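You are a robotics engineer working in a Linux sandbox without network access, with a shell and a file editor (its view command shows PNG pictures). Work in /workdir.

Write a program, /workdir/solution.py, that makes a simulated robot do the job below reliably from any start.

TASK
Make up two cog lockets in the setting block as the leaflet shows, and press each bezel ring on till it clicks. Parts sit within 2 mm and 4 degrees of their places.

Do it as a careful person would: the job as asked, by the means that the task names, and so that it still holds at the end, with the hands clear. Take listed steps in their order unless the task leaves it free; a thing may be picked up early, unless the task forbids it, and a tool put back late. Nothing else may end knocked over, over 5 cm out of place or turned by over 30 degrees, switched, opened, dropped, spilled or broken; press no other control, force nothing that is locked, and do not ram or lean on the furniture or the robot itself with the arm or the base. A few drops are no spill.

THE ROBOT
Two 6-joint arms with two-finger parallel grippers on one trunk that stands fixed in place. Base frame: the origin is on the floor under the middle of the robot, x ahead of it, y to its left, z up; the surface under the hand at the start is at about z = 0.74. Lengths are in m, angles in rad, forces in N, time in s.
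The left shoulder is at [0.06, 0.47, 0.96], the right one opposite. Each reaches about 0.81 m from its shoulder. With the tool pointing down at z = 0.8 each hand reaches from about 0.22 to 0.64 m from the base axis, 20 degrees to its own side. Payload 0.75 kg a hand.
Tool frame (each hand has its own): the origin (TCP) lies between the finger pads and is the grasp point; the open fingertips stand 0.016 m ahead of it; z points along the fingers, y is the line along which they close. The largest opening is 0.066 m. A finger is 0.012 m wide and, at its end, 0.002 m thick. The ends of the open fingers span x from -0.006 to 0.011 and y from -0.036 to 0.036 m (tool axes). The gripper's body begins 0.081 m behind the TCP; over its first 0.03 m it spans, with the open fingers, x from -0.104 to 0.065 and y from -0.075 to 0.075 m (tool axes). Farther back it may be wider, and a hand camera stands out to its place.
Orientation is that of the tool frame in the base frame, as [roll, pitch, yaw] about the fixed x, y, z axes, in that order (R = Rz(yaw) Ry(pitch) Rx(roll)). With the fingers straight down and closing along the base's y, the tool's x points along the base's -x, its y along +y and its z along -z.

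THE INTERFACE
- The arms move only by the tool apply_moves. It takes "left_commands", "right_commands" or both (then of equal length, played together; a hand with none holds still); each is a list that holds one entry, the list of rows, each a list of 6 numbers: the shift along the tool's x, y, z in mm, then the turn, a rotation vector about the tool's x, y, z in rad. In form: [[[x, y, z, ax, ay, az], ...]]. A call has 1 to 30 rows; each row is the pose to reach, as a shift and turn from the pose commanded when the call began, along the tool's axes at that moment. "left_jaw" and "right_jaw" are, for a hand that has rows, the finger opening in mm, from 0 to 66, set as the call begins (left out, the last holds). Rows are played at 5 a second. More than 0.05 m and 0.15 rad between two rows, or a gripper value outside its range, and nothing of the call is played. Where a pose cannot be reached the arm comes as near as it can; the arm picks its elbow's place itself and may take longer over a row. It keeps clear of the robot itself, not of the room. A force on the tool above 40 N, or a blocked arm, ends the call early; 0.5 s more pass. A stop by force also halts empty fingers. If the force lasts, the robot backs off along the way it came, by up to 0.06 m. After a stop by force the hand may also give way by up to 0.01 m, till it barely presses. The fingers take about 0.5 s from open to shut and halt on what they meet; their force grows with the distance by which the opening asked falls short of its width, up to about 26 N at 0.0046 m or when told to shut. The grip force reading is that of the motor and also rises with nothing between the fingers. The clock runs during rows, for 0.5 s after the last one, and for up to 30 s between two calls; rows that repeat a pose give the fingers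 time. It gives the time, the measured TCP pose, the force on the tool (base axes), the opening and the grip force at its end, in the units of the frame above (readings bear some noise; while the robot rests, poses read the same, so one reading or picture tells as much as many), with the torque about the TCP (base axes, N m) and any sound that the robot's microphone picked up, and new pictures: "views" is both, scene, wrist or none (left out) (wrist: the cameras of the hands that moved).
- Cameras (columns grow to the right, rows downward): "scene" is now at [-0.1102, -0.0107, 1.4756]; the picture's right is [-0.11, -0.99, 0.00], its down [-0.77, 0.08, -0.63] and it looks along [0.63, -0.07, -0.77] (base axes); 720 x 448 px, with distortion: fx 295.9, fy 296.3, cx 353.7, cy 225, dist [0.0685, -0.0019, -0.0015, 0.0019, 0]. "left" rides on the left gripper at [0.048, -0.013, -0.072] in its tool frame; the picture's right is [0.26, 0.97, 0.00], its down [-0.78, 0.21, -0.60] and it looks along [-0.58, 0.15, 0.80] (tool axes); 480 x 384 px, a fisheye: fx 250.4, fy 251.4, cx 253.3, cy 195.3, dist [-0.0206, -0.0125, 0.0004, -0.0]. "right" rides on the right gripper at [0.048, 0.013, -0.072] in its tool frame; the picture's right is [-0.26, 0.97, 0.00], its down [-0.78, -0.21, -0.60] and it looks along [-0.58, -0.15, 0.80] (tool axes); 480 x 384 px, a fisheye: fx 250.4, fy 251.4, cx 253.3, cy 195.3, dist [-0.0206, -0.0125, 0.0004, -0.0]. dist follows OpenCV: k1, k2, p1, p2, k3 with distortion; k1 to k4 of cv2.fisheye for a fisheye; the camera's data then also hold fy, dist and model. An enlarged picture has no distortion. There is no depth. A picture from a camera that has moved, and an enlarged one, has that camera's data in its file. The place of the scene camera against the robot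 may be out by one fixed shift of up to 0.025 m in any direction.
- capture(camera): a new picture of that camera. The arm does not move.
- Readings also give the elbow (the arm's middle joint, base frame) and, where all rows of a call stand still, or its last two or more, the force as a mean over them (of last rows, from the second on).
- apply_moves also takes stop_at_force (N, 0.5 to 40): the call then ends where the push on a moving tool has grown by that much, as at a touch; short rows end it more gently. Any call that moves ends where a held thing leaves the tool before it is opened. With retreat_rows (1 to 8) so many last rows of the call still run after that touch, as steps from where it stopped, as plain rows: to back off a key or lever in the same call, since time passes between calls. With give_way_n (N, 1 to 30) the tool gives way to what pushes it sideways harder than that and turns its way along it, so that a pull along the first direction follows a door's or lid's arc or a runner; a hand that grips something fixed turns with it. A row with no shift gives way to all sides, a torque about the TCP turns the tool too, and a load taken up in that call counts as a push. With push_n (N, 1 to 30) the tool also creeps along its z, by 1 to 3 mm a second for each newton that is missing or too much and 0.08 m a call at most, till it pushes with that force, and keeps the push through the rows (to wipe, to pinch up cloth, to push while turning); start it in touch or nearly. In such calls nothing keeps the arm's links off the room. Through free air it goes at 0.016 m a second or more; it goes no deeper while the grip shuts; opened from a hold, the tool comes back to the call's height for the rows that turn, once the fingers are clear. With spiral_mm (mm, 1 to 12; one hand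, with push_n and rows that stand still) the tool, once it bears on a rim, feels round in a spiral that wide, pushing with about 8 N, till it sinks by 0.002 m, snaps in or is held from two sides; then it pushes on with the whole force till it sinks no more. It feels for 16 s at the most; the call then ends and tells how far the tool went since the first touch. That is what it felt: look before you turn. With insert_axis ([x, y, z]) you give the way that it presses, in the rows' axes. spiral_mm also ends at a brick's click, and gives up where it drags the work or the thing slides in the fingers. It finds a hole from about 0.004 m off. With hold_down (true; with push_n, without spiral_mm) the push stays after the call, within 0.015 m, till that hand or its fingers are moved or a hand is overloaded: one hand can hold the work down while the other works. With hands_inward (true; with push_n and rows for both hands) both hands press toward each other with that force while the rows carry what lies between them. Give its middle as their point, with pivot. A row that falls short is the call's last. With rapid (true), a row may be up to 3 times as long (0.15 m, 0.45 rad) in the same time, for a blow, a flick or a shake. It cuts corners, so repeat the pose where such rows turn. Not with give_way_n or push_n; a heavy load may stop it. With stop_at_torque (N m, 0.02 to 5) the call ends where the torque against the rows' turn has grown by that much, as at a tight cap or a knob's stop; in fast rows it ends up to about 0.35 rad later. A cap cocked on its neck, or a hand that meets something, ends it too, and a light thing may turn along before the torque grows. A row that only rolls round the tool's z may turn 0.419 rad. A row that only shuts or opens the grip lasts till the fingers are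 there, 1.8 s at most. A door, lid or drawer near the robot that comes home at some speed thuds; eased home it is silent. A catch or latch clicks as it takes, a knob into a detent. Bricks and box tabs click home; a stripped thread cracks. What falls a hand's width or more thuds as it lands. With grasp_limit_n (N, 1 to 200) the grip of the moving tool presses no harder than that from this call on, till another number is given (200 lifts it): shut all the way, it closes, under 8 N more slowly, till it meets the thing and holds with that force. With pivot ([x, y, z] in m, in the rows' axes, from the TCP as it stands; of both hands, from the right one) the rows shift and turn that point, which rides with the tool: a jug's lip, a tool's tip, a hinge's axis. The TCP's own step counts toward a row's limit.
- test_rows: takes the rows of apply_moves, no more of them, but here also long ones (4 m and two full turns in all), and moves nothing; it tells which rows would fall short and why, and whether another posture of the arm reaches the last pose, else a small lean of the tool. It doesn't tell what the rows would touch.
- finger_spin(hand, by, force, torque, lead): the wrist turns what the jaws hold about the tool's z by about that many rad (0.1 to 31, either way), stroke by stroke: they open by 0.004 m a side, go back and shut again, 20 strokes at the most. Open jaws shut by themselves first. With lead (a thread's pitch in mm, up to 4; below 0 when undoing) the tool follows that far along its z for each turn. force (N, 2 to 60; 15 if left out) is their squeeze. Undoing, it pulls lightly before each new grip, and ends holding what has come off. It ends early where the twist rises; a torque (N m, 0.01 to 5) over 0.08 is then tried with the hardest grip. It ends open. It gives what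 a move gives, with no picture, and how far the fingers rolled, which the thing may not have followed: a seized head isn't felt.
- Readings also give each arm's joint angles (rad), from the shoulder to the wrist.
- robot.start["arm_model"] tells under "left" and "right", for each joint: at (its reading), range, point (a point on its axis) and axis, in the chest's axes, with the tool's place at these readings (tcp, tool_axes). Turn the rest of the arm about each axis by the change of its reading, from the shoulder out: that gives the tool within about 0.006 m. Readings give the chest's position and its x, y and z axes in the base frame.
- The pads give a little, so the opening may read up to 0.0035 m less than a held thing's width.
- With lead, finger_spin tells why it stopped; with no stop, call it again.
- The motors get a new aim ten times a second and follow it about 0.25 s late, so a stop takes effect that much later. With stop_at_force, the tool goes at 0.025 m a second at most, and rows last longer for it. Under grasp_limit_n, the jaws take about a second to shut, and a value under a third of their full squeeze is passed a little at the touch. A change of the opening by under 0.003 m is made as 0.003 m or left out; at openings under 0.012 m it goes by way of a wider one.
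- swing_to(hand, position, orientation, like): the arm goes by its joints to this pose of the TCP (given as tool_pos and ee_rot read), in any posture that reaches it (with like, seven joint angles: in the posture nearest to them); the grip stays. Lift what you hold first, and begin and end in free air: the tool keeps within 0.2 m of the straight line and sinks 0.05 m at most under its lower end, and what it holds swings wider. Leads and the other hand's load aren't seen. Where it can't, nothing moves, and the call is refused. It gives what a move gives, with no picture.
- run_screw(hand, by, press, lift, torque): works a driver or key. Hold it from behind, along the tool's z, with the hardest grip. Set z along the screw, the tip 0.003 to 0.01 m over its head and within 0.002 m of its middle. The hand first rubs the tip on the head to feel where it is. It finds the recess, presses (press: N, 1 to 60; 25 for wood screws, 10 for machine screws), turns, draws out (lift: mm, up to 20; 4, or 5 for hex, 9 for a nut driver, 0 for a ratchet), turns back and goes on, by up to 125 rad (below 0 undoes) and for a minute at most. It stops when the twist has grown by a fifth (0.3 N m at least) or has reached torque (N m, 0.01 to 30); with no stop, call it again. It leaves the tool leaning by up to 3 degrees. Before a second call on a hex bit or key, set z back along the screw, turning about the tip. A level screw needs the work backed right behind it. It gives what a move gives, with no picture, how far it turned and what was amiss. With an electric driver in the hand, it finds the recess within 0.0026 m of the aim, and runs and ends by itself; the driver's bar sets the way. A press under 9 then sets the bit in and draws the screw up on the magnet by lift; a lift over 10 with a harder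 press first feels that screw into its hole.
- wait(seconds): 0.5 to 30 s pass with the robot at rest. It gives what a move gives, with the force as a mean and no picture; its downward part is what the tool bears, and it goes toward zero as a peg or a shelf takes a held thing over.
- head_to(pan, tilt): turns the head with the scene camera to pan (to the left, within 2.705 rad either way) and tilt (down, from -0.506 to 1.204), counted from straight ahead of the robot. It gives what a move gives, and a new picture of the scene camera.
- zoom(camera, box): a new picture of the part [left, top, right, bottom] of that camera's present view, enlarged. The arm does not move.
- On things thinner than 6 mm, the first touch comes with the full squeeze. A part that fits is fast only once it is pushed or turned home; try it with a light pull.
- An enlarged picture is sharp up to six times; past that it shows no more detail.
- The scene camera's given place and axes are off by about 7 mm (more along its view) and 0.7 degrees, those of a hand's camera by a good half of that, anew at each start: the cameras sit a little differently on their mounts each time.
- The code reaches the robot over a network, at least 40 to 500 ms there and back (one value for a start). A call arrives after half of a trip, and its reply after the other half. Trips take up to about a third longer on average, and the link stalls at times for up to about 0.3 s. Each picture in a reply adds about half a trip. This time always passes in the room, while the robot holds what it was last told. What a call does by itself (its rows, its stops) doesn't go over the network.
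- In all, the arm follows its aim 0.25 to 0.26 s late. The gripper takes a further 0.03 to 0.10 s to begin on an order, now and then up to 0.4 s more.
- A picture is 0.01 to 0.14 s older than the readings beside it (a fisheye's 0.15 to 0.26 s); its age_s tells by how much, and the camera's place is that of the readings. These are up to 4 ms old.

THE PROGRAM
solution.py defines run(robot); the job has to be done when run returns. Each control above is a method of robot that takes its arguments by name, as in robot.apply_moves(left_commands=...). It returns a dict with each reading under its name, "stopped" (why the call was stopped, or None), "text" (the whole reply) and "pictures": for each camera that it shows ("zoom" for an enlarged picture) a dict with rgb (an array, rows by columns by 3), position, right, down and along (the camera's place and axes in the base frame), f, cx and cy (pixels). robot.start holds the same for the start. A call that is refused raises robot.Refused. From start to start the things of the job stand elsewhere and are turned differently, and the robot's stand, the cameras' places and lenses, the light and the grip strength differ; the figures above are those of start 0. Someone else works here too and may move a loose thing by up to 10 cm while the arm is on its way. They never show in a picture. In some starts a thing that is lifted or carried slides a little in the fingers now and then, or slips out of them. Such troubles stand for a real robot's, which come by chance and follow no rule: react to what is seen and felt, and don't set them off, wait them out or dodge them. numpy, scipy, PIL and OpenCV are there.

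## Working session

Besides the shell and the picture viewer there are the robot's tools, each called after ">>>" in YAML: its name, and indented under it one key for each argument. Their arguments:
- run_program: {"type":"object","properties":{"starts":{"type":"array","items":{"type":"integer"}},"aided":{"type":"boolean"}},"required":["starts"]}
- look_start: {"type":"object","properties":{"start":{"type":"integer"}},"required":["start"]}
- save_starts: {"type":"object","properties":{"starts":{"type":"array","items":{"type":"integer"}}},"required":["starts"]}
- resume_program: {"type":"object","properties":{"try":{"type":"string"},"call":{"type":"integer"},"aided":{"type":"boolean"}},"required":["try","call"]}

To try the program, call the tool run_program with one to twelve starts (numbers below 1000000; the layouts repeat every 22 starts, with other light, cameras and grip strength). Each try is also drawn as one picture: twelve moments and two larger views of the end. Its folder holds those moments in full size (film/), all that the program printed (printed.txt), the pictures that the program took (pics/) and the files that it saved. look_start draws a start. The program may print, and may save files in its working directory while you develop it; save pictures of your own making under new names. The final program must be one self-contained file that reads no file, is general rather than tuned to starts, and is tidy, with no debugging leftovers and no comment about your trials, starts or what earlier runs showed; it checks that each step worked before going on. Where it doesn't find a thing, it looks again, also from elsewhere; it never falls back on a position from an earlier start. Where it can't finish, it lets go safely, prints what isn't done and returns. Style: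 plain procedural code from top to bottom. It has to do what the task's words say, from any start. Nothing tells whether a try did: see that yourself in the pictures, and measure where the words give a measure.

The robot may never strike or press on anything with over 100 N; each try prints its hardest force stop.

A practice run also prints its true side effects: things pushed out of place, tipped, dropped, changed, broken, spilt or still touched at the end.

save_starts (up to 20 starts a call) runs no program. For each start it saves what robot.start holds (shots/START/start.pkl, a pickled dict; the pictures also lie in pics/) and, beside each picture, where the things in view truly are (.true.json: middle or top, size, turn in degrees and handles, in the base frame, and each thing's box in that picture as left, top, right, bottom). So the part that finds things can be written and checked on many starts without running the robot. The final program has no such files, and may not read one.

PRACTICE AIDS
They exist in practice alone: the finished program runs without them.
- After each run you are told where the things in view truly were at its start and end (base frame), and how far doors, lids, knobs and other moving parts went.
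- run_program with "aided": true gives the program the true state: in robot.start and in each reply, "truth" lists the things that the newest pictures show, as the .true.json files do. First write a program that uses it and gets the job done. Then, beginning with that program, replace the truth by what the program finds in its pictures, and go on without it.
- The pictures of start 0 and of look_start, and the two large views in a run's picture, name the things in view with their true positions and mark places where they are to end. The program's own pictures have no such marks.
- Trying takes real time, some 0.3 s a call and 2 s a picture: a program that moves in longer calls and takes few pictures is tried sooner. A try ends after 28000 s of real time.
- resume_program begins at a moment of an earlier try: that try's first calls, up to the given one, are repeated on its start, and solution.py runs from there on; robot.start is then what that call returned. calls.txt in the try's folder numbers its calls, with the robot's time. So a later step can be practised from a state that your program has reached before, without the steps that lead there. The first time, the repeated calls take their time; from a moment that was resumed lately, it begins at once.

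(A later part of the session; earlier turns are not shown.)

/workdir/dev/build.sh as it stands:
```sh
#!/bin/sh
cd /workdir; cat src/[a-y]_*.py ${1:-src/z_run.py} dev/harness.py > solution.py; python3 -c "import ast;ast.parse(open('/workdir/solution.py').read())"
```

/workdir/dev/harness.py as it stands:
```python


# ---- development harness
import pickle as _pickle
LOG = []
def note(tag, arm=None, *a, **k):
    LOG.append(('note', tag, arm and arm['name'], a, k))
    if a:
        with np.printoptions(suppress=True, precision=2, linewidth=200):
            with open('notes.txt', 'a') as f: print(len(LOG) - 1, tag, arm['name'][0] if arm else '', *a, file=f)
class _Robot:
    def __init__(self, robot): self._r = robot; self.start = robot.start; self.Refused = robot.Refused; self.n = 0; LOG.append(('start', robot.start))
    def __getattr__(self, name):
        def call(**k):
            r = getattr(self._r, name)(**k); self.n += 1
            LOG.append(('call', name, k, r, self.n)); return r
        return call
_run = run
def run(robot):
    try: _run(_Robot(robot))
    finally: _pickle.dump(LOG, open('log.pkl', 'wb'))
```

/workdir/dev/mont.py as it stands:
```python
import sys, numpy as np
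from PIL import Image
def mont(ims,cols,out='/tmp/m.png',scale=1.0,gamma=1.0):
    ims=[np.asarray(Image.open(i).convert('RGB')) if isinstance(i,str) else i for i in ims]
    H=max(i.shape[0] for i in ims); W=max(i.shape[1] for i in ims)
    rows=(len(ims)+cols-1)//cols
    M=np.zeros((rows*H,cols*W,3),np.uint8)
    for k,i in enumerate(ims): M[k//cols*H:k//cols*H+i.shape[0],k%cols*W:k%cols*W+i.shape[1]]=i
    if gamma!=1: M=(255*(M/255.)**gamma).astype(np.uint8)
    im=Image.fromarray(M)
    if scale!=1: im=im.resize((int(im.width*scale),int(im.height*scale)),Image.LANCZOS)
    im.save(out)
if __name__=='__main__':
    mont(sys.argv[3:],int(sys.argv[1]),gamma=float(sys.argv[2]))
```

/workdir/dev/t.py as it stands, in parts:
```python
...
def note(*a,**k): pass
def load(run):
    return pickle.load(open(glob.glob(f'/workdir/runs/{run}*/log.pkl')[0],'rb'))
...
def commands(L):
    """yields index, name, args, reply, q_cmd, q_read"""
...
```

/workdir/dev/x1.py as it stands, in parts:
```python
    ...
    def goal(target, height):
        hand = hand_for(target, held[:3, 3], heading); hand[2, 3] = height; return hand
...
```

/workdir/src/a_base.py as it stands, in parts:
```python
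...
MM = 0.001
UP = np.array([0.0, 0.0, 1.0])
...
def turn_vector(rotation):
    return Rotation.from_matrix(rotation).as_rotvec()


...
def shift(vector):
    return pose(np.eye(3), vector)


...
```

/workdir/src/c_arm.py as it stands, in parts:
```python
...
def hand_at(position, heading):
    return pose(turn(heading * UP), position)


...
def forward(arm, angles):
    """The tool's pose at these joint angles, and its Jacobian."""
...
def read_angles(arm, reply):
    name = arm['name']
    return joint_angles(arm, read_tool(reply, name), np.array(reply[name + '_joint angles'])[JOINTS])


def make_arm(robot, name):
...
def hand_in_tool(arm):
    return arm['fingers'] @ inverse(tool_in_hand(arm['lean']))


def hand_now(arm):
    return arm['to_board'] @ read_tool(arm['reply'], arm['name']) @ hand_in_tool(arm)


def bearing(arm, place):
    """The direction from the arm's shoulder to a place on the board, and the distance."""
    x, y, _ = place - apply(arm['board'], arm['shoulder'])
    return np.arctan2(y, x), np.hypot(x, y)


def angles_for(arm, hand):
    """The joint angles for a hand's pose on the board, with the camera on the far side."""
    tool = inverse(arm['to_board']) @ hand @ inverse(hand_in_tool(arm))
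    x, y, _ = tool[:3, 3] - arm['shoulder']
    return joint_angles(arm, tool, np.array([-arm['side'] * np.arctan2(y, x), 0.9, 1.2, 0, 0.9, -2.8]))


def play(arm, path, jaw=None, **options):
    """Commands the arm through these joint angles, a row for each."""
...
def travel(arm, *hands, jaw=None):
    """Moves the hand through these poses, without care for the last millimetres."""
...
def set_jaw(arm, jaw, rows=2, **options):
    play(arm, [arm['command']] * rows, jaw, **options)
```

View /tmp/m.png

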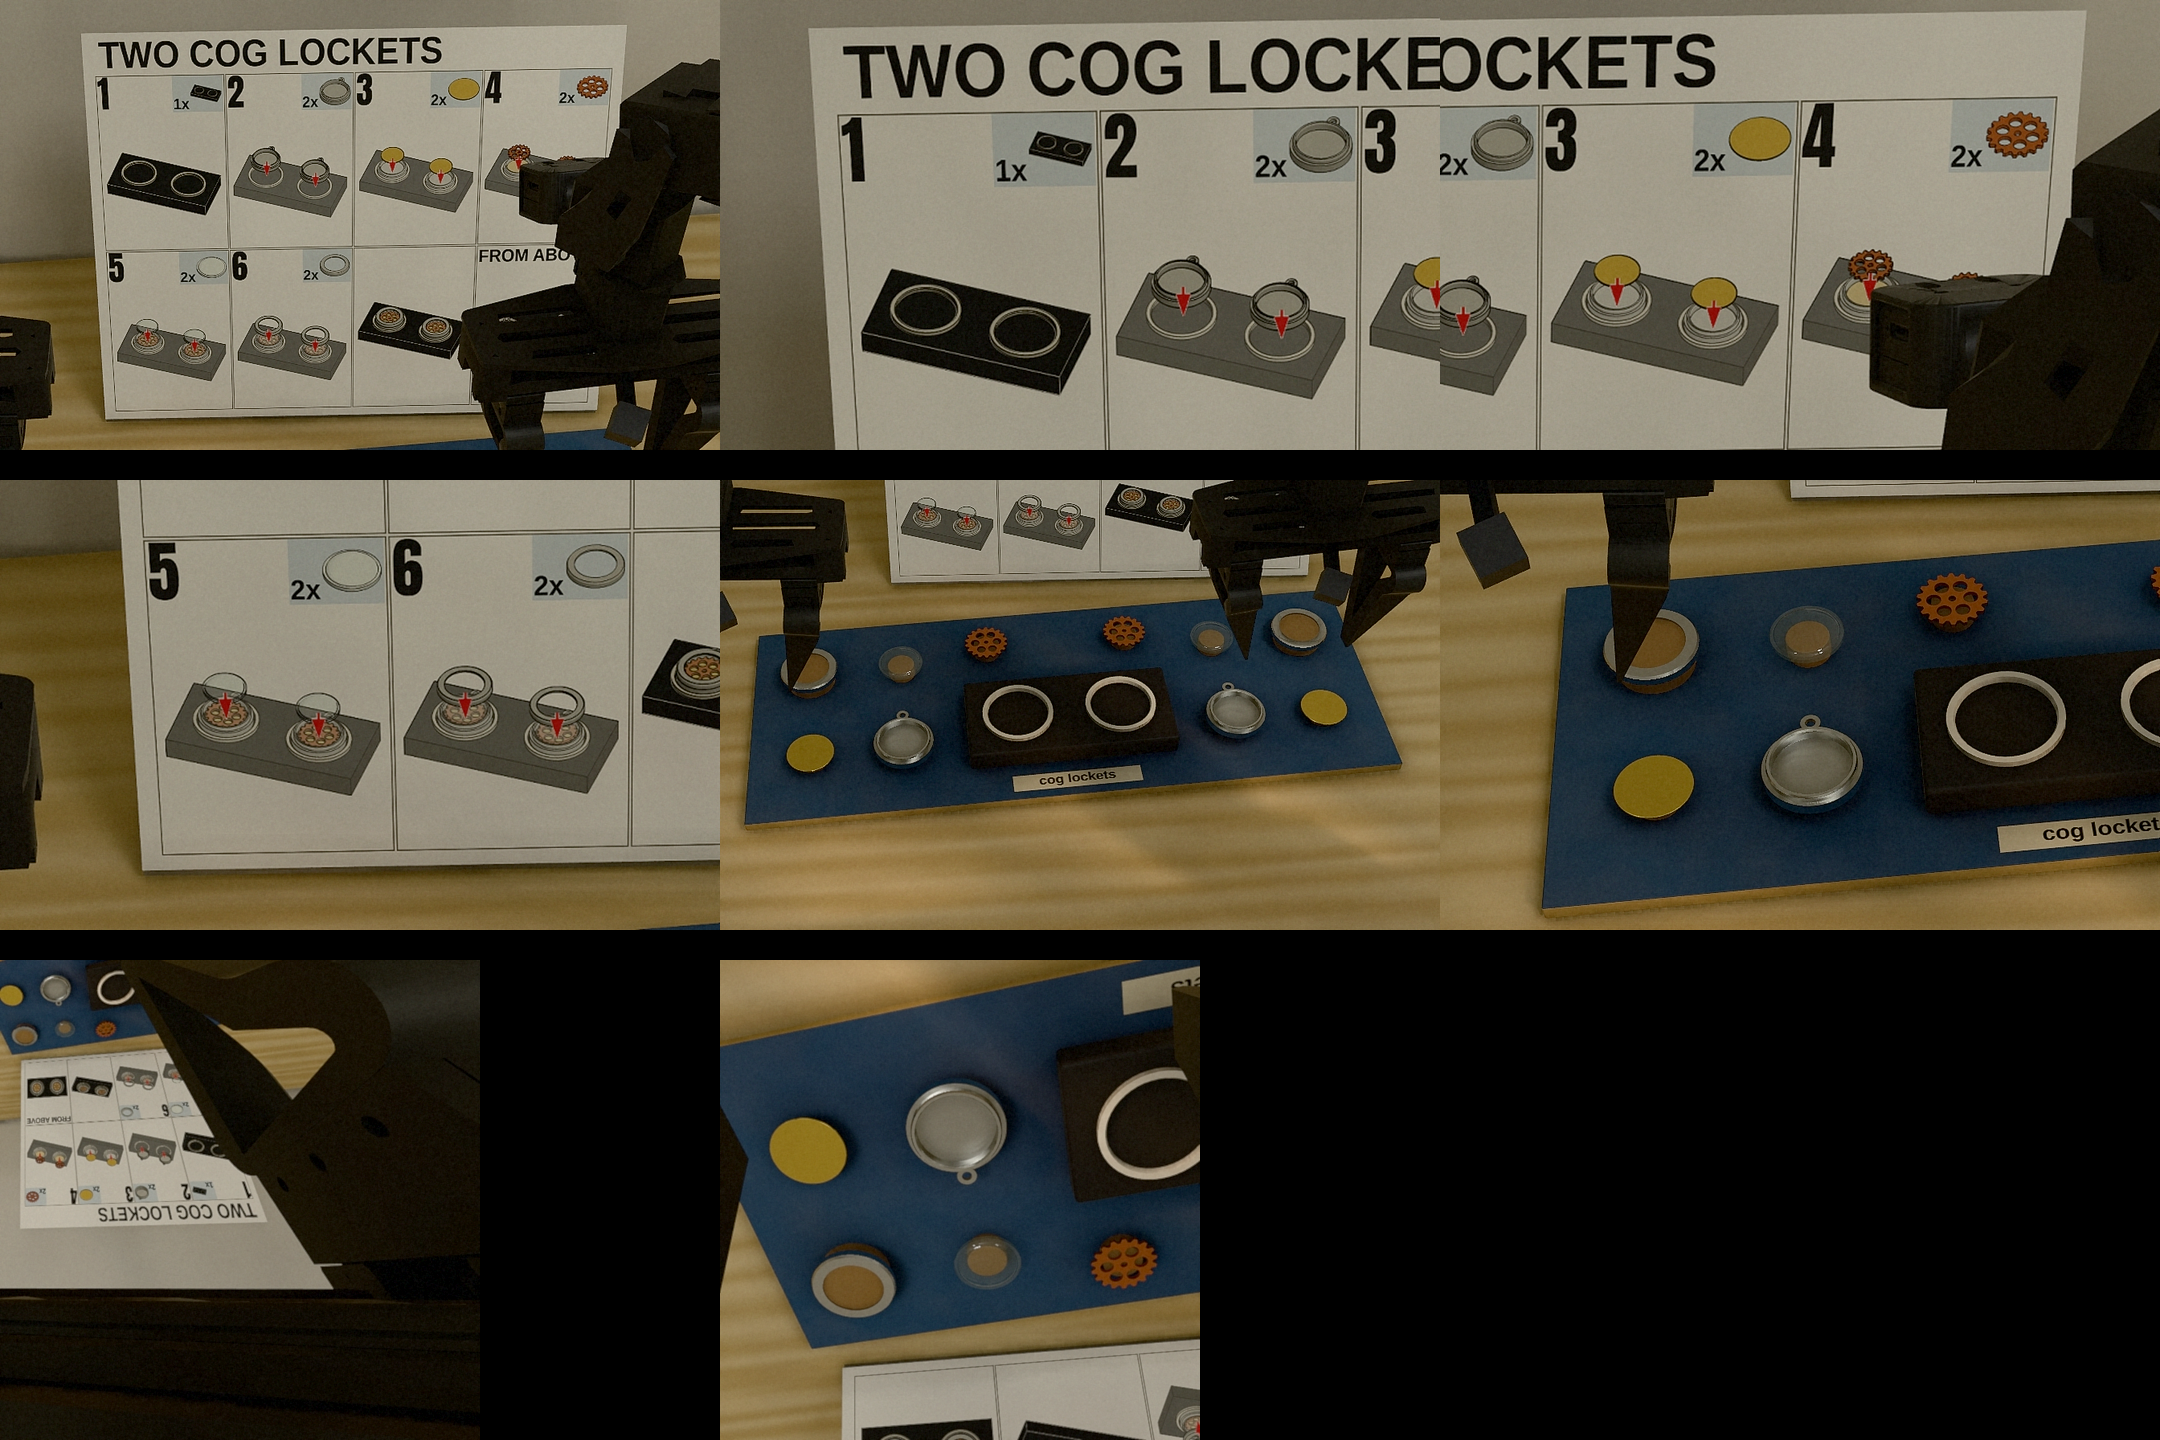

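```bash
cd /workdir && python3 - <<'E'
import json,glob
for s in range(12):
    f=sorted(glob.glob(f'shots/{s}/pics/*scene*.true.json'))[0]
    d=json.load(open(f))
    L=d if isinstance(d,list) else d.get('things',d)
    if s==0: print(json.dumps(L)[:1500])
    print(s,[ (t['name'][:9],t.get('middle') or t.get('top'),t.get('turn_deg',t.get('turn'))) for t in L if t['name'] in('setting block','locket case','copper cog')])
E
```

```text
[{"name": "locket case", "centre": [0.471, 0.045, 0.765], "size": [0.051, 0.06, 0.012], "yaw": -90.0, "tilt": 0, "foot_top_z": [0.759, 0.77], "box": [309, 219, 326, 236]}, {"name": "finished brass disc", "centre": [0.467, 0.125, 0.761], "size": [0.04, 0.04, 0.001], "yaw": -90.0, "tilt": 0, "foot_top_z": [0.761, 0.762], "box": [284, 226, 297, 237]}, {"name": "copper cog", "centre": [0.579, -0.035, 0.762], "size": [0.039, 0.039, 0.002], "yaw": -90.0, "tilt": 0, "foot_top_z": [0.761, 0.763], "box": [334, 196, 347, 205]}, {"name": "domed lens", "centre": [0.562, 0.045, 0.765], "size": [0.04, 0.04, 0.007], "yaw": -90.0, "tilt": 0, "foot_top_z": [0.761, 0.768]}, {"name": "locket case", "centre": [0.471, -0.245, 0.765], "size": [0.051, 0.06, 0.012], "yaw": -90.0, "tilt": 0, "foot_top_z": [0.759, 0.77], "box": [403, 211, 420, 227]}, {"name": "finished brass disc", "centre": [0.467, -0.325, 0.761], "size": [0.04, 0.04, 0.001], "yaw": -90.0, "tilt": 0, "foot_top_z": [0.761, 0.762], "box": [430, 213, 443, 223]}, {"name": "copper cog", "centre": [0.579, -0.165, 0.762], "size": [0.039, 0.039, 0.002], "yaw": -90.0, "tilt": 0, "foot_top_z": [0.761, 0.763], "box": [374, 192, 385, 201]}, {"name": "domed lens", "centre": [0.562, -0.245, 0.765], "size": [0.04, 0.04, 0.007], "yaw": -90.0, "tilt": 0, "foot_top_z": [0.761, 0.768]}, {"name": "bezel ring", "centre":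 [0.562, 0.128, 0.764], "size": [0.051, 0.051, 0.006], "yaw": -90.0, "tilt": 0, "foot_top_z": [0.761, 0.766], "box": [282, 202, 299, 214
0 [('locket ca', None, None), ('copper co', None, None), ('locket ca', None, None), ('copper co', None, None), ('setting b', None, None)]
1 [('locket ca', None, None), ('copper co', None, None), ('locket ca', None, None), ('copper co', None, None), ('setting b', None, None)]
2 [('locket ca', None, None), ('copper co', None, None), ('locket ca', None, None), ('copper co', None, None), ('setting b', None, None)]
3 [('locket ca', None, None), ('copper co', None, None), ('locket ca', None, None), ('copper co', None, None), ('setting b', None, None)]
4 [('locket ca', None, None), ('copper co', None, None), ('locket ca', None, None), ('copper co', None, None), ('setting b', None, None)]
5 [('locket ca', None, None), ('copper co', None, None), ('locket ca', None, None), ('copper co', None, None)]
6 [('locket ca', None, None), ('copper co', None, None), ('locket ca', None, None), ('copper co', None, None), ('setting b', None, None)]
7 [('locket ca', None, None), ('copper co', None, None), ('locket ca', None, None), ('copper co', None, None), ('setting b', None, None)]
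8 [('locket ca', None, None), ('copper co', None, None), ('locket ca', None, None), ('copper co', None, None), ('setting b', None, None)]
9 [('locket ca', None, None), ('copper co', None, None), ('locket ca', None, None), ('copper co', None, None), ('setting b', None, None)]
10 [('locket ca', None, None), ('copper co', None, None), ('locket ca', None, None), ('copper co', None, None), ('setting b', None, None)]
11 [('locket ca', None, None), ('copper co', None, None), ('locket ca', None, None), ('copper co', None, None), ('setting b', None, None)]
```

```bash
cd /workdir && python3 - <<'E'
import json,glob,pickle
for s in range(12):
    f=sorted(glob.glob(f'shots/{s}/pics/*scene*.true.json'))[0]
    L=json.load(open(f))
    print(s,[ (t['name'][:6],t['centre'][:2],t['yaw']) for t in L if t['name'] in('setting block','locket case','copper cog','locket leaflet')])
L=json.load(open(sorted(glob.glob(f'shots/0/pics/*scene*.true.json'))[0]))
for t in L: print(t)
E
```

```text
Traceback (most recent call last):
  File "<stdin>", line 5, in <module>
TypeError: string indices must be integers, not 'str'
```

```bash
cd /workdir && python3 - <<'E'
import json,glob,pickle
def G(s):
    d=json.load(open(sorted(glob.glob(f'shots/{s}/pics/*scene*.true.json'))[0])); return d['things']
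for s in range(12):
    print(s,[ (t['name'][:6],t['centre'][:2],t['yaw']) for t in G(s) if t['name'] in('setting block','locket case','copper cog','locket leaflet')])
for t in G(0): print(t)
print(json.load(open(sorted(glob.glob(f'shots/0/pics/*scene*.true.json'))[0])).keys())
E
```

```text
0 [('locket', [0.471, 0.045], -90.0), ('copper', [0.579, -0.035], -90.0), ('locket', [0.471, -0.245], -90.0), ('copper', [0.579, -0.165], -90.0), ('settin', [0.482, -0.1], -90.0), ('locket', [0.768, -0.165], -95.0)]
1 [('locket', [0.471, 0.045], -90.0), ('copper', [0.579, -0.035], -90.0), ('locket', [0.471, -0.245], -90.0), ('copper', [0.579, -0.165], -90.0), ('settin', [0.482, -0.1], -90.0)]
2 [('locket', [0.471, 0.045], -90.0), ('copper', [0.579, -0.035], -90.0), ('locket', [0.471, -0.245], -90.0), ('copper', [0.579, -0.165], -90.0), ('settin', [0.482, -0.1], -90.0)]
3 [('locket', [0.471, 0.045], -90.0), ('copper', [0.579, -0.035], -90.0), ('locket', [0.471, -0.245], -90.0), ('copper', [0.579, -0.165], -90.0), ('settin', [0.482, -0.1], -90.0)]
4 [('locket', [0.471, 0.045], -90.0), ('copper', [0.579, -0.035], -90.0), ('locket', [0.471, -0.245], -90.0), ('copper', [0.579, -0.165], -90.0), ('settin', [0.482, -0.1], -90.0)]
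5 [('locket', [0.471, 0.045], -90.0), ('copper', [0.579, -0.035], -90.0), ('locket', [0.471, -0.245], -90.0), ('copper', [0.579, -0.165], -90.0)]
6 [('locket', [0.471, 0.095], -90.0), ('copper', [0.579, 0.015], -90.0), ('locket', [0.471, -0.195], -90.0), ('copper', [0.579, -0.115], -90.0), ('settin', [0.482, -0.05], -90.0)]
7 [('locket', [0.471, 0.045], -90.0), ('copper', [0.579, -0.035], -90.0), ('locket', [0.471, -0.245], -90.0), ('copper', [0.579, -0.165], -90.0), ('settin', [0.482, -0.1], -90.0)]
8 [('locket', [0.471, 0.095], -90.0), ('copper', [0.579, 0.015], -90.0), ('locket', [0.471, -0.195], -90.0), ('copper', [0.579, -0.115], -90.0), ('settin', [0.482, -0.05], -90.0)]
9 [('locket', [0.471, 0.045], -90.0), ('copper', [0.579, -0.035], -90.0), ('locket', [0.471, -0.245], -90.0), ('copper', [0.579, -0.165], -90.0), ('settin', [0.482, -0.1], -90.0)]
10 [('locket', [0.471, 0.045], -90.0), ('copper', [0.579, -0.035], -90.0), ('locket', [0.471, -0.245], -90.0), ('copper', [0.579, -0.165], -90.0), ('settin', [0.482, -0.1], -90.0)]
11 [('locket', [0.471, 0.095], -90.0), ('copper', [0.579, 0.015], -90.0), ('locket', [0.471, -0.195], -90.0), ('copper', [0.579, -0.115], -90.0), ('settin', [0.482, -0.05], -90.0)]
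{'name': 'locket case', 'centre': [0.471, 0.045, 0.765], 'size': [0.051, 0.06, 0.012], 'yaw': -90.0, 'tilt': 0, 'foot_top_z': [0.759, 0.77], 'box': [309, 219, 326, 236]}
{'name': 'finished brass disc', 'centre': [0.467, 0.125, 0.761], 'size': [0.04, 0.04, 0.001], 'yaw': -90.0, 'tilt': 0, 'foot_top_z': [0.761, 0.762], 'box': [284, 226, 297, 237]}
{'name': 'copper cog', 'centre': [0.579, -0.035, 0.762], 'size': [0.039, 0.039, 0.002], 'yaw': -90.0, 'tilt': 0, 'foot_top_z': [0.761, 0.763], 'box': [334, 196, 347, 205]}
{'name': 'domed lens', 'centre': [0.562, 0.045, 0.765], 'size': [0.04, 0.04, 0.007], 'yaw': -90.0, 'tilt': 0, 'foot_top_z': [0.761, 0.768]}
{'name': 'locket case', 'centre': [0.471, -0.245, 0.765], 'size': [0.051, 0.06, 0.012], 'yaw': -90.0, 'tilt': 0, 'foot_top_z': [0.759, 0.77], 'box': [403, 211, 420, 227]}
{'name': 'finished brass disc', 'centre': [0.467, -0.325, 0.761], 'size': [0.04, 0.04, 0.001], 'yaw': -90.0, 'tilt': 0, 'foot_top_z': [0.761, 0.762], 'box': [430, 213, 443, 223]}
{'name': 'copper cog', 'centre': [0.579, -0.165, 0.762], 'size': [0.039, 0.039, 0.002], 'yaw': -90.0, 'tilt': 0, 'foot_top_z': [0.761, 0.763], 'box': [374, 192, 385, 201]}
{'name': 'domed lens', 'centre': [0.562, -0.245, 0.765], 'size': [0.04, 0.04, 0.007], 'yaw': -90.0, 'tilt': 0, 'foot_top_z': [0.761, 0.768]}
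{'name': 'bezel ring', 'centre': [0.562, 0.128, 0.764], 'size': [0.051, 0.051, 0.006], 'yaw': -90.0, 'tilt': 0, 'foot_top_z': [0.761, 0.766], 'box': [282, 202, 299, 214]}
{'name': 'bezel ring', 'centre': [0.562, -0.328, 0.764], 'size': [0.051, 0.051, 0.006], 'yaw': -90.0, 'tilt': 0, 'foot_top_z': [0.761, 0.766], 'box': [421, 190, 437, 202]}
{'name': 'setting block', 'centre': [0.482, -0.1, 0.762], 'size': [0.18, 0.084, 0.026], 'yaw': -90.0, 'tilt': 0, 'foot_top_z': [0.749, 0.774], 'box': [334, 207, 395, 236]}
{'name': 'blue job board', 'centre': [0.517, -0.1, 0.752], 'size': [0.56, 0.22, 0.025], 'yaw': -90.0, 'tilt': 0, 'foot_top_z': [0.74, 0.765], 'box': [272, 185, 459, 253]}
{'name': 'locket leaflet', 'centre': [0.768, -0.165, 0.873], 'size': [0.42, 0.193, 0.265], 'yaw': -95.0, 'tilt': 0, 'foot_top_z': [0.74, 1.005], 'box': [307, 86, 440, 184]}
dict_keys(['time_s', 'things'])
```

```bash
cd /workdir && cat > dev/t5.py <<'E'
exec(open('/workdir/dev/t.py').read())
for run in sys.argv[1:]:
    L=load(run); D={'left':[],'right':[]}
    for i,n,a,r,qc,q,arm in commands(L):
        T,J=forward(arm,q)
        w=np.r_[r[n+'_contact_force'],r[n+'_moment']]
        D[n].append(np.r_[(qc-q)*1000,J.T@w,q])
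    for n,d in D.items():
        d=np.array(d)
        if len(d)<10: continue
        d=d[3:-1]
        print(run,n,len(d),'q',np.median(d[:,12:],0))
        for j in range(6):
            A=np.c_[d[:,j],np.ones(len(d))]; c=np.linalg.lstsq(A,d[:,6+j],rcond=None)[0]
            print('  j',j,'K=%.1f Nm/rad centre=%.1f mrad resid=%.3f Nm  offset pct'%(c[0]*1000,-c[1]/c[0],np.std(A@c-d[:,6+j])),np.percentile(d[:,j],[2,25,50,75,98]),'tau',np.percentile(d[:,6+j],[2,50,98]))
E
python3 dev/t5.py 010_start1 010_start2 009_start4
```

```text
010_start1 left 77 q [ 0.93  0.93  0.82 -0.17  0.93 -2.78]
  j 0 K=-72.1 Nm/rad centre=-0.8 mrad resid=0.426 Nm  offset pct [-6.37 -4.16  2.08  3.97  5.1 ] tau [-0.99 -0.06  1.02]
  j 1 K=-50.2 Nm/rad centre=-11.1 mrad resid=1.073 Nm  offset pct [-33.81 -25.74  -9.61  -5.51  -1.9 ] tau [-1.79  0.21  2.75]
  j 2 K=23.2 Nm/rad centre=10.5 mrad resid=2.043 Nm  offset pct [ 0.6  12.   15.95 20.65 29.43] tau [-3.52  0.06  3.96]
  j 3 K=-11.5 Nm/rad centre=-4.6 mrad resid=0.120 Nm  offset pct [-10.71  -7.79  -5.23  -4.11  -1.11] tau [-0.24  0.    0.28]
  j 4 K=-94.1 Nm/rad centre=-12.1 mrad resid=1.537 Nm  offset pct [-27.18 -16.43 -11.59  -9.09   0.64] tau [-3.13  0.06  2.99]
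  j 5 K=-4.2 Nm/rad centre=7.7 mrad resid=0.058 Nm  offset pct [-0.37  1.95  3.85  5.38  8.27] tau [-0.09  0.03  0.11]
010_start1 right 95 q [ 0.65  0.38  1.84 -0.34  0.47 -2.58]
  j 0 K=-75.8 Nm/rad centre=0.1 mrad resid=0.320 Nm  offset pct [-5.66 -1.45 -0.69  3.99  6.7 ] tau [-0.81 -0.03  0.78]
  j 1 K=-62.3 Nm/rad centre=0.4 mrad resid=0.499 Nm  offset pct [-16.92 -12.35  -4.65   3.55   9.77] tau [-1.    0.31  1.78]
  j 2 K=-221.1 Nm/rad centre=1.5 mrad resid=0.941 Nm  offset pct [-6.48 -1.93  2.81  3.8  11.46] tau [-2.2  -0.16  2.51]
  j 3 K=-7.1 Nm/rad centre=-6.1 mrad resid=0.108 Nm  offset pct [-16.07  -8.01  -3.68   2.36   4.6 ] tau [-0.24 -0.02  0.19]
  j 4 K=-26.8 Nm/rad centre=-6.3 mrad resid=0.733 Nm  offset pct [-12.21  -7.79  -6.08  -2.13   2.67] tau [-1.25 -0.06  1.33]
  j 5 K=2.1 Nm/rad centre=8.4 mrad resid=0.061 Nm  offset pct [-4.63 -2.3   2.52  6.65 13.05] tau [-0.13 -0.01  0.09]
010_start2 left 89 q [ 0.93  0.93  0.82 -0.18  0.92 -2.77]
  j 0 K=-67.4 Nm/rad centre=0.8 mrad resid=0.473 Nm  offset pct [-5.51 -3.48  3.12  4.05  5.43] tau [-1.03 -0.04  1.35]
  j 1 K=-32.1 Nm/rad centre=-1.8 mrad resid=1.142 Nm  offset pct [-31.78 -23.59 -11.63  -2.24   1.97] tau [-1.59  0.    2.67]
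  j 2 K=-95.3 Nm/rad centre=11.7 mrad resid=2.206 Nm  offset pct [ 0.21  8.55 10.56 13.72 21.96] tau [-3.73  0.4   3.64]
  j 3 K=-20.1 Nm/rad centre=4.7 mrad resid=0.107 Nm  offset pct [-1.35  2.71  4.35  5.91  9.27] tau [-0.25  0.    0.27]
  j 4 K=-121.0 Nm/rad centre=-10.0 mrad resid=1.709 Nm  offset pct [-20.11 -13.51  -9.97  -5.38   2.04] tau [-3.25  0.16  2.96]
  j 5 K=7.3 Nm/rad centre=0.2 mrad resid=0.048 Nm  offset pct [-4.65 -1.78 -0.19  1.9   5.2 ] tau [-0.09  0.    0.08]
010_start2 right 107 q [ 0.65  0.38  1.83 -0.31  0.48 -2.59]
  j 0 K=-53.1 Nm/rad centre=0.8 mrad resid=0.355 Nm  offset pct [-5.65 -2.39 -0.51  2.96  6.2 ] tau [-0.78  0.04  0.8 ]
  j 1 K=-67.1 Nm/rad centre=1.0 mrad resid=0.545 Nm  offset pct [-19.   -13.91  -4.58   3.54   6.09] tau [-1.63  0.46  2.11]
  j 2 K=-264.3 Nm/rad centre=3.2 mrad resid=0.830 Nm  offset pct [-6.63 -1.06  3.42  6.05 13.53] tau [-2.41  0.2   2.98]
  j 3 K=-5.6 Nm/rad centre=-7.0 mrad resid=0.101 Nm  offset pct [-24.19 -18.59 -14.96  -9.55   0.45] tau [-0.21  0.04  0.25]
  j 4 K=-62.5 Nm/rad centre=-2.0 mrad resid=0.832 Nm  offset pct [-6.96 -3.37 -1.86 -0.23  4.17] tau [-1.52  0.03  1.44]
  j 5 K=1.4 Nm/rad centre=-4.8 mrad resid=0.040 Nm  offset pct [-3.74  6.05 10.82 14.07 19.05] tau [-0.06  0.03  0.09]
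009_start4 left 36 q [ 0.93  0.94  0.82 -0.17  0.93 -2.78]
  j 0 K=-73.7 Nm/rad centre=0.7 mrad resid=0.413 Nm  offset pct [-6.29 -4.47  0.93  4.43  6.33] tau [-0.93 -0.05  1.15]
  j 1 K=-84.6 Nm/rad centre=-11.8 mrad resid=1.203 Nm  offset pct [-33.96 -26.56 -15.42  -5.09   0.43] tau [-2.15  0.13  3.03]
  j 2 K=-19.7 Nm/rad centre=4.9 mrad resid=1.978 Nm  offset pct [ 4.56 10.5  13.22 15.91 23.08] tau [-3.07 -0.27  3.22]
  j 3 K=-34.3 Nm/rad centre=-1.0 mrad resid=0.180 Nm  offset pct [-7.59 -4.49 -0.49  1.55  3.92] tau [-0.36 -0.01  0.37]
  j 4 K=-204.6 Nm/rad centre=-11.6 mrad resid=1.084 Nm  offset pct [-17.96 -15.04  -9.84  -6.29  -1.36] tau [-2.87 -0.2   2.3 ]
  j 5 K=-20.4 Nm/rad centre=2.0 mrad resid=0.073 Nm  offset pct [-6.28 -0.75  2.47  4.39  9.22] tau [-0.16  0.03  0.16]
009_start4 right 36 q [ 0.65  0.38  1.83 -0.33  0.49 -2.57]
  j 0 K=-50.0 Nm/rad centre=2.1 mrad resid=0.325 Nm  offset pct [-6.45 -3.61  2.17  6.86  9.58] tau [-0.69  0.05  0.72]
  j 1 K=-140.5 Nm/rad centre=-0.2 mrad resid=0.489 Nm  offset pct [-18.32 -12.4   -0.96   6.12  10.3 ] tau [-1.69  0.24  2.67]
  j 2 K=-212.5 Nm/rad centre=1.9 mrad resid=0.785 Nm  offset pct [-5.73 -3.5   1.73  5.63  8.27] tau [-1.82  0.19  2.16]
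  j 3 K=-24.6 Nm/rad centre=7.1 mrad resid=0.149 Nm  offset pct [-3.4   2.96  6.4   9.85 15.24] tau [-0.32 -0.02  0.32]
  j 4 K=-67.6 Nm/rad centre=-2.3 mrad resid=0.397 Nm  offset pct [-9.04 -4.99 -1.9  -0.57  5.87] tau [-0.86 -0.    0.83]
  j 5 K=-3.5 Nm/rad centre=-3.4 mrad resid=0.072 Nm  offset pct [-14.03  -5.54  -2.95  -1.15   5.92] tau [-0.14 -0.01  0.13]
```

```bash
cd /workdir && cat > dev/x3.py <<'E'
def hand_jacobian(arm, angles):
    tool, J = forward(arm, angles)
    lever = tool[:3, :3] @ hand_in_tool(arm)[:3, 3]
    R = arm['to_board'][:3, :3]
    return np.vstack([R @ (J[:3] + np.cross(J[3:].T, lever).T), R @ J[3:]])

def nudge(arm, goal, within=0.15 * MM, most=1.0 * MM, gain=1.0):
    for k in range(14):
        now = hand_now(arm)
        error = np.r_[(goal[:3, 3] - now[:3, 3])[:2], turn_vector(goal[:3, :3] @ now[:3, :3].T)[2]]
        q = read_angles(arm, arm['reply'])
        note('   it', arm, (now[:3, 3] - goal[:3, 3]) / MM, (arm['command'] - q) * 1000, (q - arm.get('q', q)) * 1000); arm['q'] = q
        size = np.hypot(*error[:2])
        if size < within: break
        J = hand_jacobian(arm, q)[[0, 1, 5], 3:]
        step = np.linalg.solve(J, error * [1, 1, 0]) * min(gain, most / size)
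        play(arm, [arm['command'] + np.r_[0, 0, 0, step]])
    return k

def run(robot):
    rng = np.random.default_rng(0)
    for name, at in (('right', (0, -0.09, 0.11)), ('left', (0, 0.05, 0.11))):
        arm = make_arm(robot, name)
        arm['board'] = arm['to_board'] = shift([-0.482, 0.1, -0.74])
        place = np.array([-0.1, 0.25 * arm['side'], 0.2])
        P = hand_at(place, bearing(arm, place)[0] + 0.25 * arm['side'])
        travel(arm, P)
        arm['lean'] = 0.5
        H = hand_at(np.array(at), bearing(arm, np.array(at))[0] + 0.25 * arm['side'])
        for mode in (0, 1, 0, 1):
            travel(arm, shift(0.03 * UP) @ H)
            q0 = read_angles(arm, arm['reply'])
            low, high = angles_for(arm, H), arm['command']
            play(arm, [low + s * (high - low) for s in (0.75, 0.52, 0.33, 0.18, 0.08, 0.02, 0, 0)])
            q = read_angles(arm, arm['reply'])
            note('descent', arm, mode, (low - high) * 1000, (hand_now(arm)[:3, 3] - H[:3, 3]) / MM)
            if mode:
                back = np.r_[q[0] - low[0], -np.sign(q - q0)[1:3] * [0.006, 0.003], 0, 0, 0]
                for s in (0.25, 0.5, 0.75, 1):
                    play(arm, [low + s * back]); q1 = read_angles(arm, arm['reply']); note('   back', arm, (q1 - q) * 1000); q = q1
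            base = hand_now(arm)
            for k in range(3):
                G = shift(np.r_[rng.normal(0, 1.3, 2), 0] * MM) @ base; t = arm['reply']['time_s']
                n = nudge(arm, G); t = arm['reply']['time_s'] - t
                note('nudge', arm, n, round(t, 1), (hand_now(arm)[:3, 3] - G[:3, 3]) / MM)
            for jaw in (0.03, 0.06):
                b = hand_now(arm); q = read_angles(arm, arm['reply'])
                set_jaw(arm, jaw, 5, grasp_limit_n=6)
                note('jaw', arm, (hand_now(arm)[:3, 3] - b[:3, 3]) / MM, (read_angles(arm, arm['reply']) - q) * 1000)
        travel(arm, shift(0.05 * UP) @ P)
E
sh dev/build.sh dev/x3.py
```

```text
(no output)
```

>>> run_program:
  starts: [1,2]

```text
start 1: the program ran to its end; ended at 479 s after 343 calls; force stops 0; side effects: none; picture: runs/011_start1/film.png
truly, at the start (base frame, m): locket case middle [0.471, 0.045, 0.765], turned -90.0 degrees; finished brass disc middle [0.467, 0.125, 0.761], turned -90.0 degrees; copper cog middle [0.579, -0.035, 0.762], turned -90.0 degrees; locket case middle [0.471, -0.245, 0.765], turned -90.0 degrees; finished brass disc middle [0.467, -0.325, 0.761], turned -90.0 degrees; copper cog middle [0.579, -0.165, 0.762], turned -90.0 degrees; domed lens middle [0.562, -0.245, 0.765], turned -90.0 degrees; bezel ring middle [0.562, 0.128, 0.764], turned -90.0 degrees; bezel ring middle [0.562, -0.328, 0.764], turned -90.0 degrees; setting block middle [0.482, -0.1, 0.762], turned -90.0 degrees; blue job board middle [0.517, -0.1, 0.752], turned -90.0 degrees
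truly, at the end (base frame, m): locket case middle [0.471, 0.045, 0.765], turned -90.0 degrees; finished brass disc middle [0.467, 0.125, 0.761], turned -90.0 degrees; copper cog middle [0.579, -0.035, 0.762], turned -90.0 degrees; domed lens middle [0.562, 0.045, 0.765], turned -90.0 degrees; locket case middle [0.471, -0.245, 0.765], turned -90.0 degrees; finished brass disc middle [0.467, -0.325, 0.761], turned -90.0 degrees; copper cog middle [0.579, -0.165, 0.762], turned -90.0 degrees; domed lens middle [0.562, -0.245, 0.765], turned -90.0 degrees; bezel ring middle [0.562, 0.128, 0.764], turned -90.0 degrees; bezel ring middle [0.562, -0.328, 0.764], turned -90.0 degrees; setting block middle [0.482, -0.1, 0.762], turned -90.0 degrees; blue job board middle [0.517, -0.1, 0.752], turned -90.0 degrees; pendant box middle [0.372, -0.71, 0.749], turned -86.0 degrees; wax tin middle [0.462, -0.71, 0.748], turned -90.0 degrees

start 2: the program ran to its end; ended at 460 s after 375 calls; force stops 0; side effects: none; picture: runs/011_start2/film.png
truly, at the start (base frame, m): locket case middle [0.471, 0.045, 0.765], turned -90.0 degrees; finished brass disc middle [0.467, 0.125, 0.761], turned -90.0 degrees; copper cog middle [0.579, -0.035, 0.762], turned -90.0 degrees; locket case middle [0.471, -0.245, 0.765], turned -90.0 degrees; finished brass disc middle [0.467, -0.325, 0.761], turned -90.0 degrees; copper cog middle [0.579, -0.165, 0.762], turned -90.0 degrees; domed lens middle [0.562, -0.245, 0.765], turned -90.0 degrees; bezel ring middle [0.562, 0.128, 0.764], turned -90.0 degrees; bezel ring middle [0.562, -0.328, 0.764], turned -90.0 degrees; setting block middle [0.482, -0.1, 0.762], turned -90.0 degrees; blue job board middle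 [0.517, -0.1, 0.752], turned -90.0 degrees
truly, at the end (base frame, m): locket case middle [0.471, 0.045, 0.765], turned -90.0 degrees; finished brass disc middle [0.467, 0.125, 0.761], turned -90.0 degrees; copper cog middle [0.579, -0.035, 0.762], turned -90.0 degrees; domed lens middle [0.562, 0.045, 0.765], turned -90.0 degrees; locket case middle [0.471, -0.245, 0.765], turned -90.0 degrees; finished brass disc middle [0.467, -0.325, 0.761], turned -90.0 degrees; copper cog middle [0.579, -0.165, 0.762], turned -90.0 degrees; domed lens middle [0.562, -0.245, 0.765], turned -90.0 degrees; bezel ring middle [0.562, 0.128, 0.764], turned -90.0 degrees; bezel ring middle [0.562, -0.328, 0.764], turned -90.0 degrees; setting block middle [0.482, -0.1, 0.762], turned -90.0 degrees; blue job board middle [0.517, -0.1, 0.752], turned -90.0 degrees; pendant box middle [0.372, -0.71, 0.749], turned -86.0 degrees; wax tin middle [0.462, -0.71, 0.748], turned -90.0 degrees
```

```bash
cd /workdir && grep -v '   it' runs/011_start1/notes.txt | grep -v back | cut -c1-130; echo; sed -n 1,48p runs/011_start1/notes.txt | cut -c1-170
```

```text
6 descent r 0 [ -0.    54.62  30.98 -44.57 -81.73  51.33] [2.42 0.96 5.  ]
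35 nudge r 13 16.9 [ 0.02 -0.68 -3.57]
64 nudge r 13 16.8 [-1.08 -1.41 -3.99]
93 nudge r 13 17.2 [ 0.58  0.7  -3.55]
95 jaw r [-1.39 -1.59 -1.16] [-0.45 -0.44  2.06  2.4   6.96 -1.38]
97 jaw r [-0.85  0.86 -0.41] [ 0.57  0.2   0.56  8.89 -1.13 -2.01]
100 descent r 1 [ -0.    54.62  30.98 -44.57 -81.73  51.33] [1.72 1.56 4.8 ]
137 nudge r 13 16.7 [-0.33  0.4   0.5 ]
153 nudge r 7 8.4 [ 0.02  0.11 -1.12]
182 nudge r 13 16.9 [ 1.    0.16 -0.06]
184 jaw r [ 0.52 -0.11  0.11] [-0.25  0.65 -1.09 -2.84  0.16  2.23]
186 jaw r [-1.08 -0.09 -0.54] [-0.19 -0.34  0.63  9.03  2.92 -3.75]
189 descent r 0 [ -0.    54.62  30.98 -44.57 -81.73  51.33] [1.42 1.16 4.5 ]
218 nudge r 13 16.7 [-0.68  0.13 -4.98]
247 nudge r 13 16.9 [ 0.63  0.87 -4.09]
276 nudge r 13 16.9 [ 0.45 -0.24 -4.09]
278 jaw r [-0.24  1.6   0.4 ] [ 0.17  0.12 -1.82 12.95 -1.95 -7.24]
280 jaw r [ 0.54 -0.53  0.21] [-0.26 -0.21  0.3  -6.9  -0.41  1.54]
283 descent r 1 [ -0.    54.62  30.98 -44.57 -81.73  51.33] [1.98 1.66 5.03]
320 nudge r 13 16.7 [-0.16  0.52 -0.74]
349 nudge r 13 16.9 [ 0.53  0.33 -0.73]
378 nudge r 13 16.9 [ 0.66  1.09 -0.88]
380 jaw r [-0.72 -1.07 -0.62] [ 0.53 -0.54  2.17 -5.27  3.24  8.89]
382 jaw r [ 0.31 -0.34  0.2 ] [ 0.02  0.14 -1.06 -3.57  2.1  -2.19]
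389 descent l 0 [ -0.    23.96  54.94  -9.5  -77.74  16.49] [ 3.71 -0.76  6.08]
418 nudge l 13 17.0 [ 0.23 -0.19 -6.7 ]
436 nudge l 8 9.6 [ 0.1   0.02 -6.76]
465 nudge l 13 16.8 [-0.09  1.02 -8.49]
467 jaw l [ 1.06 -1.39  1.15] [-0.12  1.56 -4.46 -0.31 -4.41  1.48]
469 jaw l [-0.11  0.23 -0.11] [ 0.09  0.88 -2.01 -0.15  3.36 -0.02]
472 descent l 1 [ -0.    23.96  54.94  -9.5  -77.74  16.49] [ 0.8  -2.05  5.  ]
500 nudge l 9 10.9 [ 0.02 -0.13 -1.73]
529 nudge l 13 17.2 [ 0.51 -0.1  -2.93]
531 nudge l 0 0.0 [ 0.02  0.14 -2.93]
533 jaw l [-0.43  0.23 -0.12] [ 0.09  0.43 -1.45  1.41  3.82 -0.91]
535 jaw l [0.42 0.01 0.01] [-0.12  0.83 -1.29 -1.55 -0.13 -1.01]
538 descent l 0 [ -0.    23.96  54.94  -9.5  -77.74  16.49] [ 0.6  -2.24  3.5 ]
567 nudge l 13 16.8 [-0.15  0.51 -3.55]
585 nudge l 8 9.5 [ 0.05  0.13 -3.72]
614 nudge l 13 16.8 [ 0.22 -1.44 -3.48]
616 jaw l [-0.61  1.36 -3.02] [ 0.13 -1.55 12.2  -3.23 -6.7   2.61]
618 jaw l [0.1 0.  0. ] [-0.14  0.33 -0.64  0.12  0.28 -0.24]
621 descent l 1 [ -0.    23.96  54.94  -9.5  -77.74  16.49] [-1.32 -0.92 -0.38]
658 nudge l 13 17.0 [ 0.3  -0.33 -4.56]
666 nudge l 3 3.6 [-0.14  0.01 -5.2 ]
695 nudge l 13 16.9 [ 0.71  1.27 -6.11]
697 jaw l [-1.31 -0.43 -0.44] [-0.33  0.49 -1.29  9.57  3.21 -6.3 ]
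699 jaw l [-0.2   0.34 -0.01] [ 0.47  0.34 -1.26 -1.56  3.58  1.16]

6 descent r 0 [ -0.    54.62  30.98 -44.57 -81.73  51.33] [2.42 0.96 5.  ]
7    it r [-0.16  0.17  0.  ] [  2.52   4.54  11.23 -12.04  -9.45   8.23] [0. 0. 0. 0. 0. 0.]
9    it r [-0.3   0.06 -1.72] [  2.95   0.89  11.57 -16.22  -8.68  13.  ] [-0.43  3.64 -0.34  1.79 -0.68 -3.22]
11    it r [ 0.88 -1.36 -1.7 ] [  2.89   0.07  11.77  -0.46 -10.8    0.32] [  0.06   0.83  -0.21 -18.62   1.28  14.81]
13    it r [-1.04  0.36 -2.54] [  2.05   0.01  10.56 -11.69 -10.48  11.77] [  0.84   0.06   1.22  20.74  -1.65 -17.37]
15    it r [ 0.73  0.07 -2.26] [ 2.36 -0.11  7.22 -2.49 -1.18  4.44] [ -0.31   0.12   3.34 -19.02 -11.32  14.41]
17    it r [ 0.41 -0.25 -2.87] [ 2.31 -0.81  6.73  3.62  0.47 -2.5 ] [ 0.05  0.7   0.49 -0.23  1.1   2.18]
19    it r [-1.2   0.64 -3.61] [ 2.52 -0.35  5.01 -9.68  1.81  1.49] [-0.21 -0.45  1.72 18.31 -0.92 -7.48]
21    it r [-0.98  0.07 -3.71] [  1.89  -0.85   5.48 -12.    -1.82   6.36] [ 0.63  0.49 -0.47 -8.06  2.37  2.45]
23    it r [-1.08 -0.73 -3.81] [  3.26   0.42   2.94 -21.1   -3.42  19.69] [-1.37 -1.27  2.54  0.3  -1.47 -6.54]
25    it r [-0.01 -1.09 -3.59] [  2.71  -0.83   4.68 -12.34  -8.98  16.52] [  0.55   1.25  -1.74 -12.43   0.6    7.07]
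27    it r [ 0.97  0.08 -2.84] [ 2.25 -0.94  4.94 -2.89 -5.75  9.28] [ 0.47  0.11 -0.26 -3.57 -7.09  4.45]
29    it r [ 0.67 -0.03 -3.04] [ 1.54 -0.68  3.69  8.25 -1.93 -2.51] [ 0.7  -0.25  1.25 -3.1  -0.22  5.27]
31    it r [-1.61  0.09 -4.22] [ 1.79 -0.86  4.21 -7.85 -7.81  0.41] [-0.25  0.17 -0.52 22.24  8.04 -7.74]
33    it r [-1.72  0.09 -4.22] [  1.86  -0.57   3.73 -17.5  -10.58   8.91] [-0.08 -0.29  0.48  0.84 -0.46 -1.66]
35 nudge r 13 16.9 [ 0.02 -0.68 -3.57]
36    it r [-0.65 -0.99 -3.57] [  1.57  -1.     4.17  -5.73 -11.62   5.13] [  0.29   0.42  -0.44 -20.59  -2.18  10.62]
38    it r [-0.44 -0.65 -3.46] [  1.95  -0.88   3.57  -6.89 -13.36   7.99] [-0.38 -0.12  0.59  1.33 -3.31 -1.44]
40    it r [ 0.74  0.42 -2.71] [  1.87  -1.3    4.32  -3.19 -10.41   3.29] [ 0.08  0.42 -0.75 -3.64 -6.92  5.86]
42    it r [ 0.64  0.52 -2.71] [ 1.52 -1.24  4.23  1.25 -6.32 -1.37] [ 0.34 -0.05  0.09 -0.34  0.06  0.61]
44    it r [ 0.45  0.72 -2.81] [ 0.61 -1.41  4.09  5.83 -2.34 -9.63] [ 0.91  0.16  0.14 -1.96  0.21  5.2 ]
46    it r [ 0.02  0.5  -3.22] [  0.45  -1.59   3.56   4.61   0.63 -11.06] [0.16 0.18 0.53 0.92 1.31 0.31]
48    it r [-1.71 -0.45 -4.19] [  1.15  -1.02   2.93 -10.71  -5.56   7.16] [ -0.7   -0.56   0.62  12.52   8.19 -16.94]
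50    it r [-0.6  -0.66 -3.34] [ 0.84  0.05  1.63 -3.81 -5.27  1.39] [  0.31  -1.07   1.31 -13.74  -4.55  11.64]
52    it r [-0.52 -0.25 -3.25] [  0.68  -0.74   3.76  -8.5  -11.57   2.37] [ 0.16  0.78 -2.13  3.27  1.74  1.38]
54    it r [-0.43 -0.22 -3.25] [  1.74  -0.63   3.58 -16.13 -12.88  13.73] [-1.06 -0.1   0.17  4.53 -1.41 -8.44]
56    it r [ 0.54  0.74 -2.61] [  1.45  -1.     4.24 -14.99  -9.42  12.69] [ 0.29  0.37 -0.66 -3.59 -5.77  3.39]
58    it r [ 0.98  0.3  -2.49] [ 1.3  -0.96  3.78 -6.73 -4.22  8.13] [ 0.15 -0.04  0.46 -7.88 -0.54  2.88]
60    it r [ 0.54  0.4  -2.71] [ 1.23 -1.29  4.72 -5.19 -2.58  2.54] [ 0.06  0.32 -0.94  5.31  2.71 -0.42]
62    it r [ 0.44  0.4  -2.91] [ 1.09 -1.46  4.19 -2.22  1.4  -0.86] [ 0.15  0.17  0.53 -0.6  -0.63  0.77]
64 nudge r 13 16.8 [-1.08 -1.41 -3.99]
65    it r [ 0.45 -1.74 -3.99] [ 1.7  -0.9   3.16 -5.24 -5.65  3.41] [-0.62 -0.56  1.03  4.5  10.07 -6.21]
67    it r [-0.3  -0.57 -4.4 ] [ 1.42 -1.54  3.38 -9.56 -6.82 10.37] [  0.28   0.64  -0.22  12.24  -1.69 -11.44]
69    it r [-0.19 -0.9  -4.4 ] [  1.12  -1.63   3.53  -4.45 -11.35   8.44] [ 0.3   0.09 -0.15 -4.31  1.33  2.33]
71    it r [ 0.25 -0.25 -4.07] [  0.84  -1.55   3.02   1.27 -10.77  -1.04] [ 0.28 -0.08  0.51 -1.96 -4.68  8.16]
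73    it r [-0.41  0.53 -3.98] [ 1.45 -0.79  2.9  -8.62 -9.94  3.07] [-0.61 -0.75  0.12 13.6  -0.95 -6.59]
75    it r [-0.51  0.74 -3.98] [  1.37  -0.75   2.83 -17.09  -8.82  10.66] [ 0.08 -0.04  0.07  1.74 -0.5  -3.22]
77    it r [ 0.91  0.58 -3.44] [ 0.16 -1.47  3.36 -6.99 -4.87 12.36] [  1.21   0.72  -0.53 -19.05  -2.9    4.04]
79    it r [ 0.46 -0.48 -3.87] [ 0.8  -1.52  3.82 -4.1  -5.94  4.57] [-0.64  0.05 -0.45  1.32  6.    3.45]
81    it r [-0.4  -0.27 -4.2 ] [ 0.5  -1.48  4.08 -4.77 -9.07  0.38] [ 0.3  -0.05 -0.27  7.56  2.85 -0.37]
83    it r [-0.94  0.3  -4.31] [  1.04  -0.93   3.1  -16.35  -9.3    8.74] [-0.53 -0.55  0.98  9.73 -2.17 -6.41]
85    it r [-0.07 -0.38 -3.99] [  0.58  -1.17   3.61 -12.98 -12.08  14.37] [  0.45   0.24  -0.51 -13.25   0.68   1.61]
87    it r [ 0.36 -0.07 -3.97] [  0.33  -1.99   4.19  -8.61 -11.92  11.08] [ 0.26  0.82 -0.58 -2.73 -1.85  2.68]
89    it r [ 0.56  0.27 -3.86] [ 0.84 -2.12  4.42 -8.15 -9.01 11.61] [-0.51  0.14 -0.24  3.05 -1.96 -3.18]
91    it r [ 1.41  0.59 -3.44] [ 0.91 -2.52  5.13 -0.41 -2.99  4.67] [-0.07  0.39 -0.7  -4.48 -3.1   3.87]
93 nudge r 13 17.2 [ 0.58  0.7  -3.55]
95 jaw r [-1.39 -1.59 -1.16] [-0.45 -0.44  2.06  2.4   6.96 -1.38]
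97 jaw r [-0.85  0.86 -0.41] [ 0.57  0.2   0.56  8.89 -1.13 -2.01]
```

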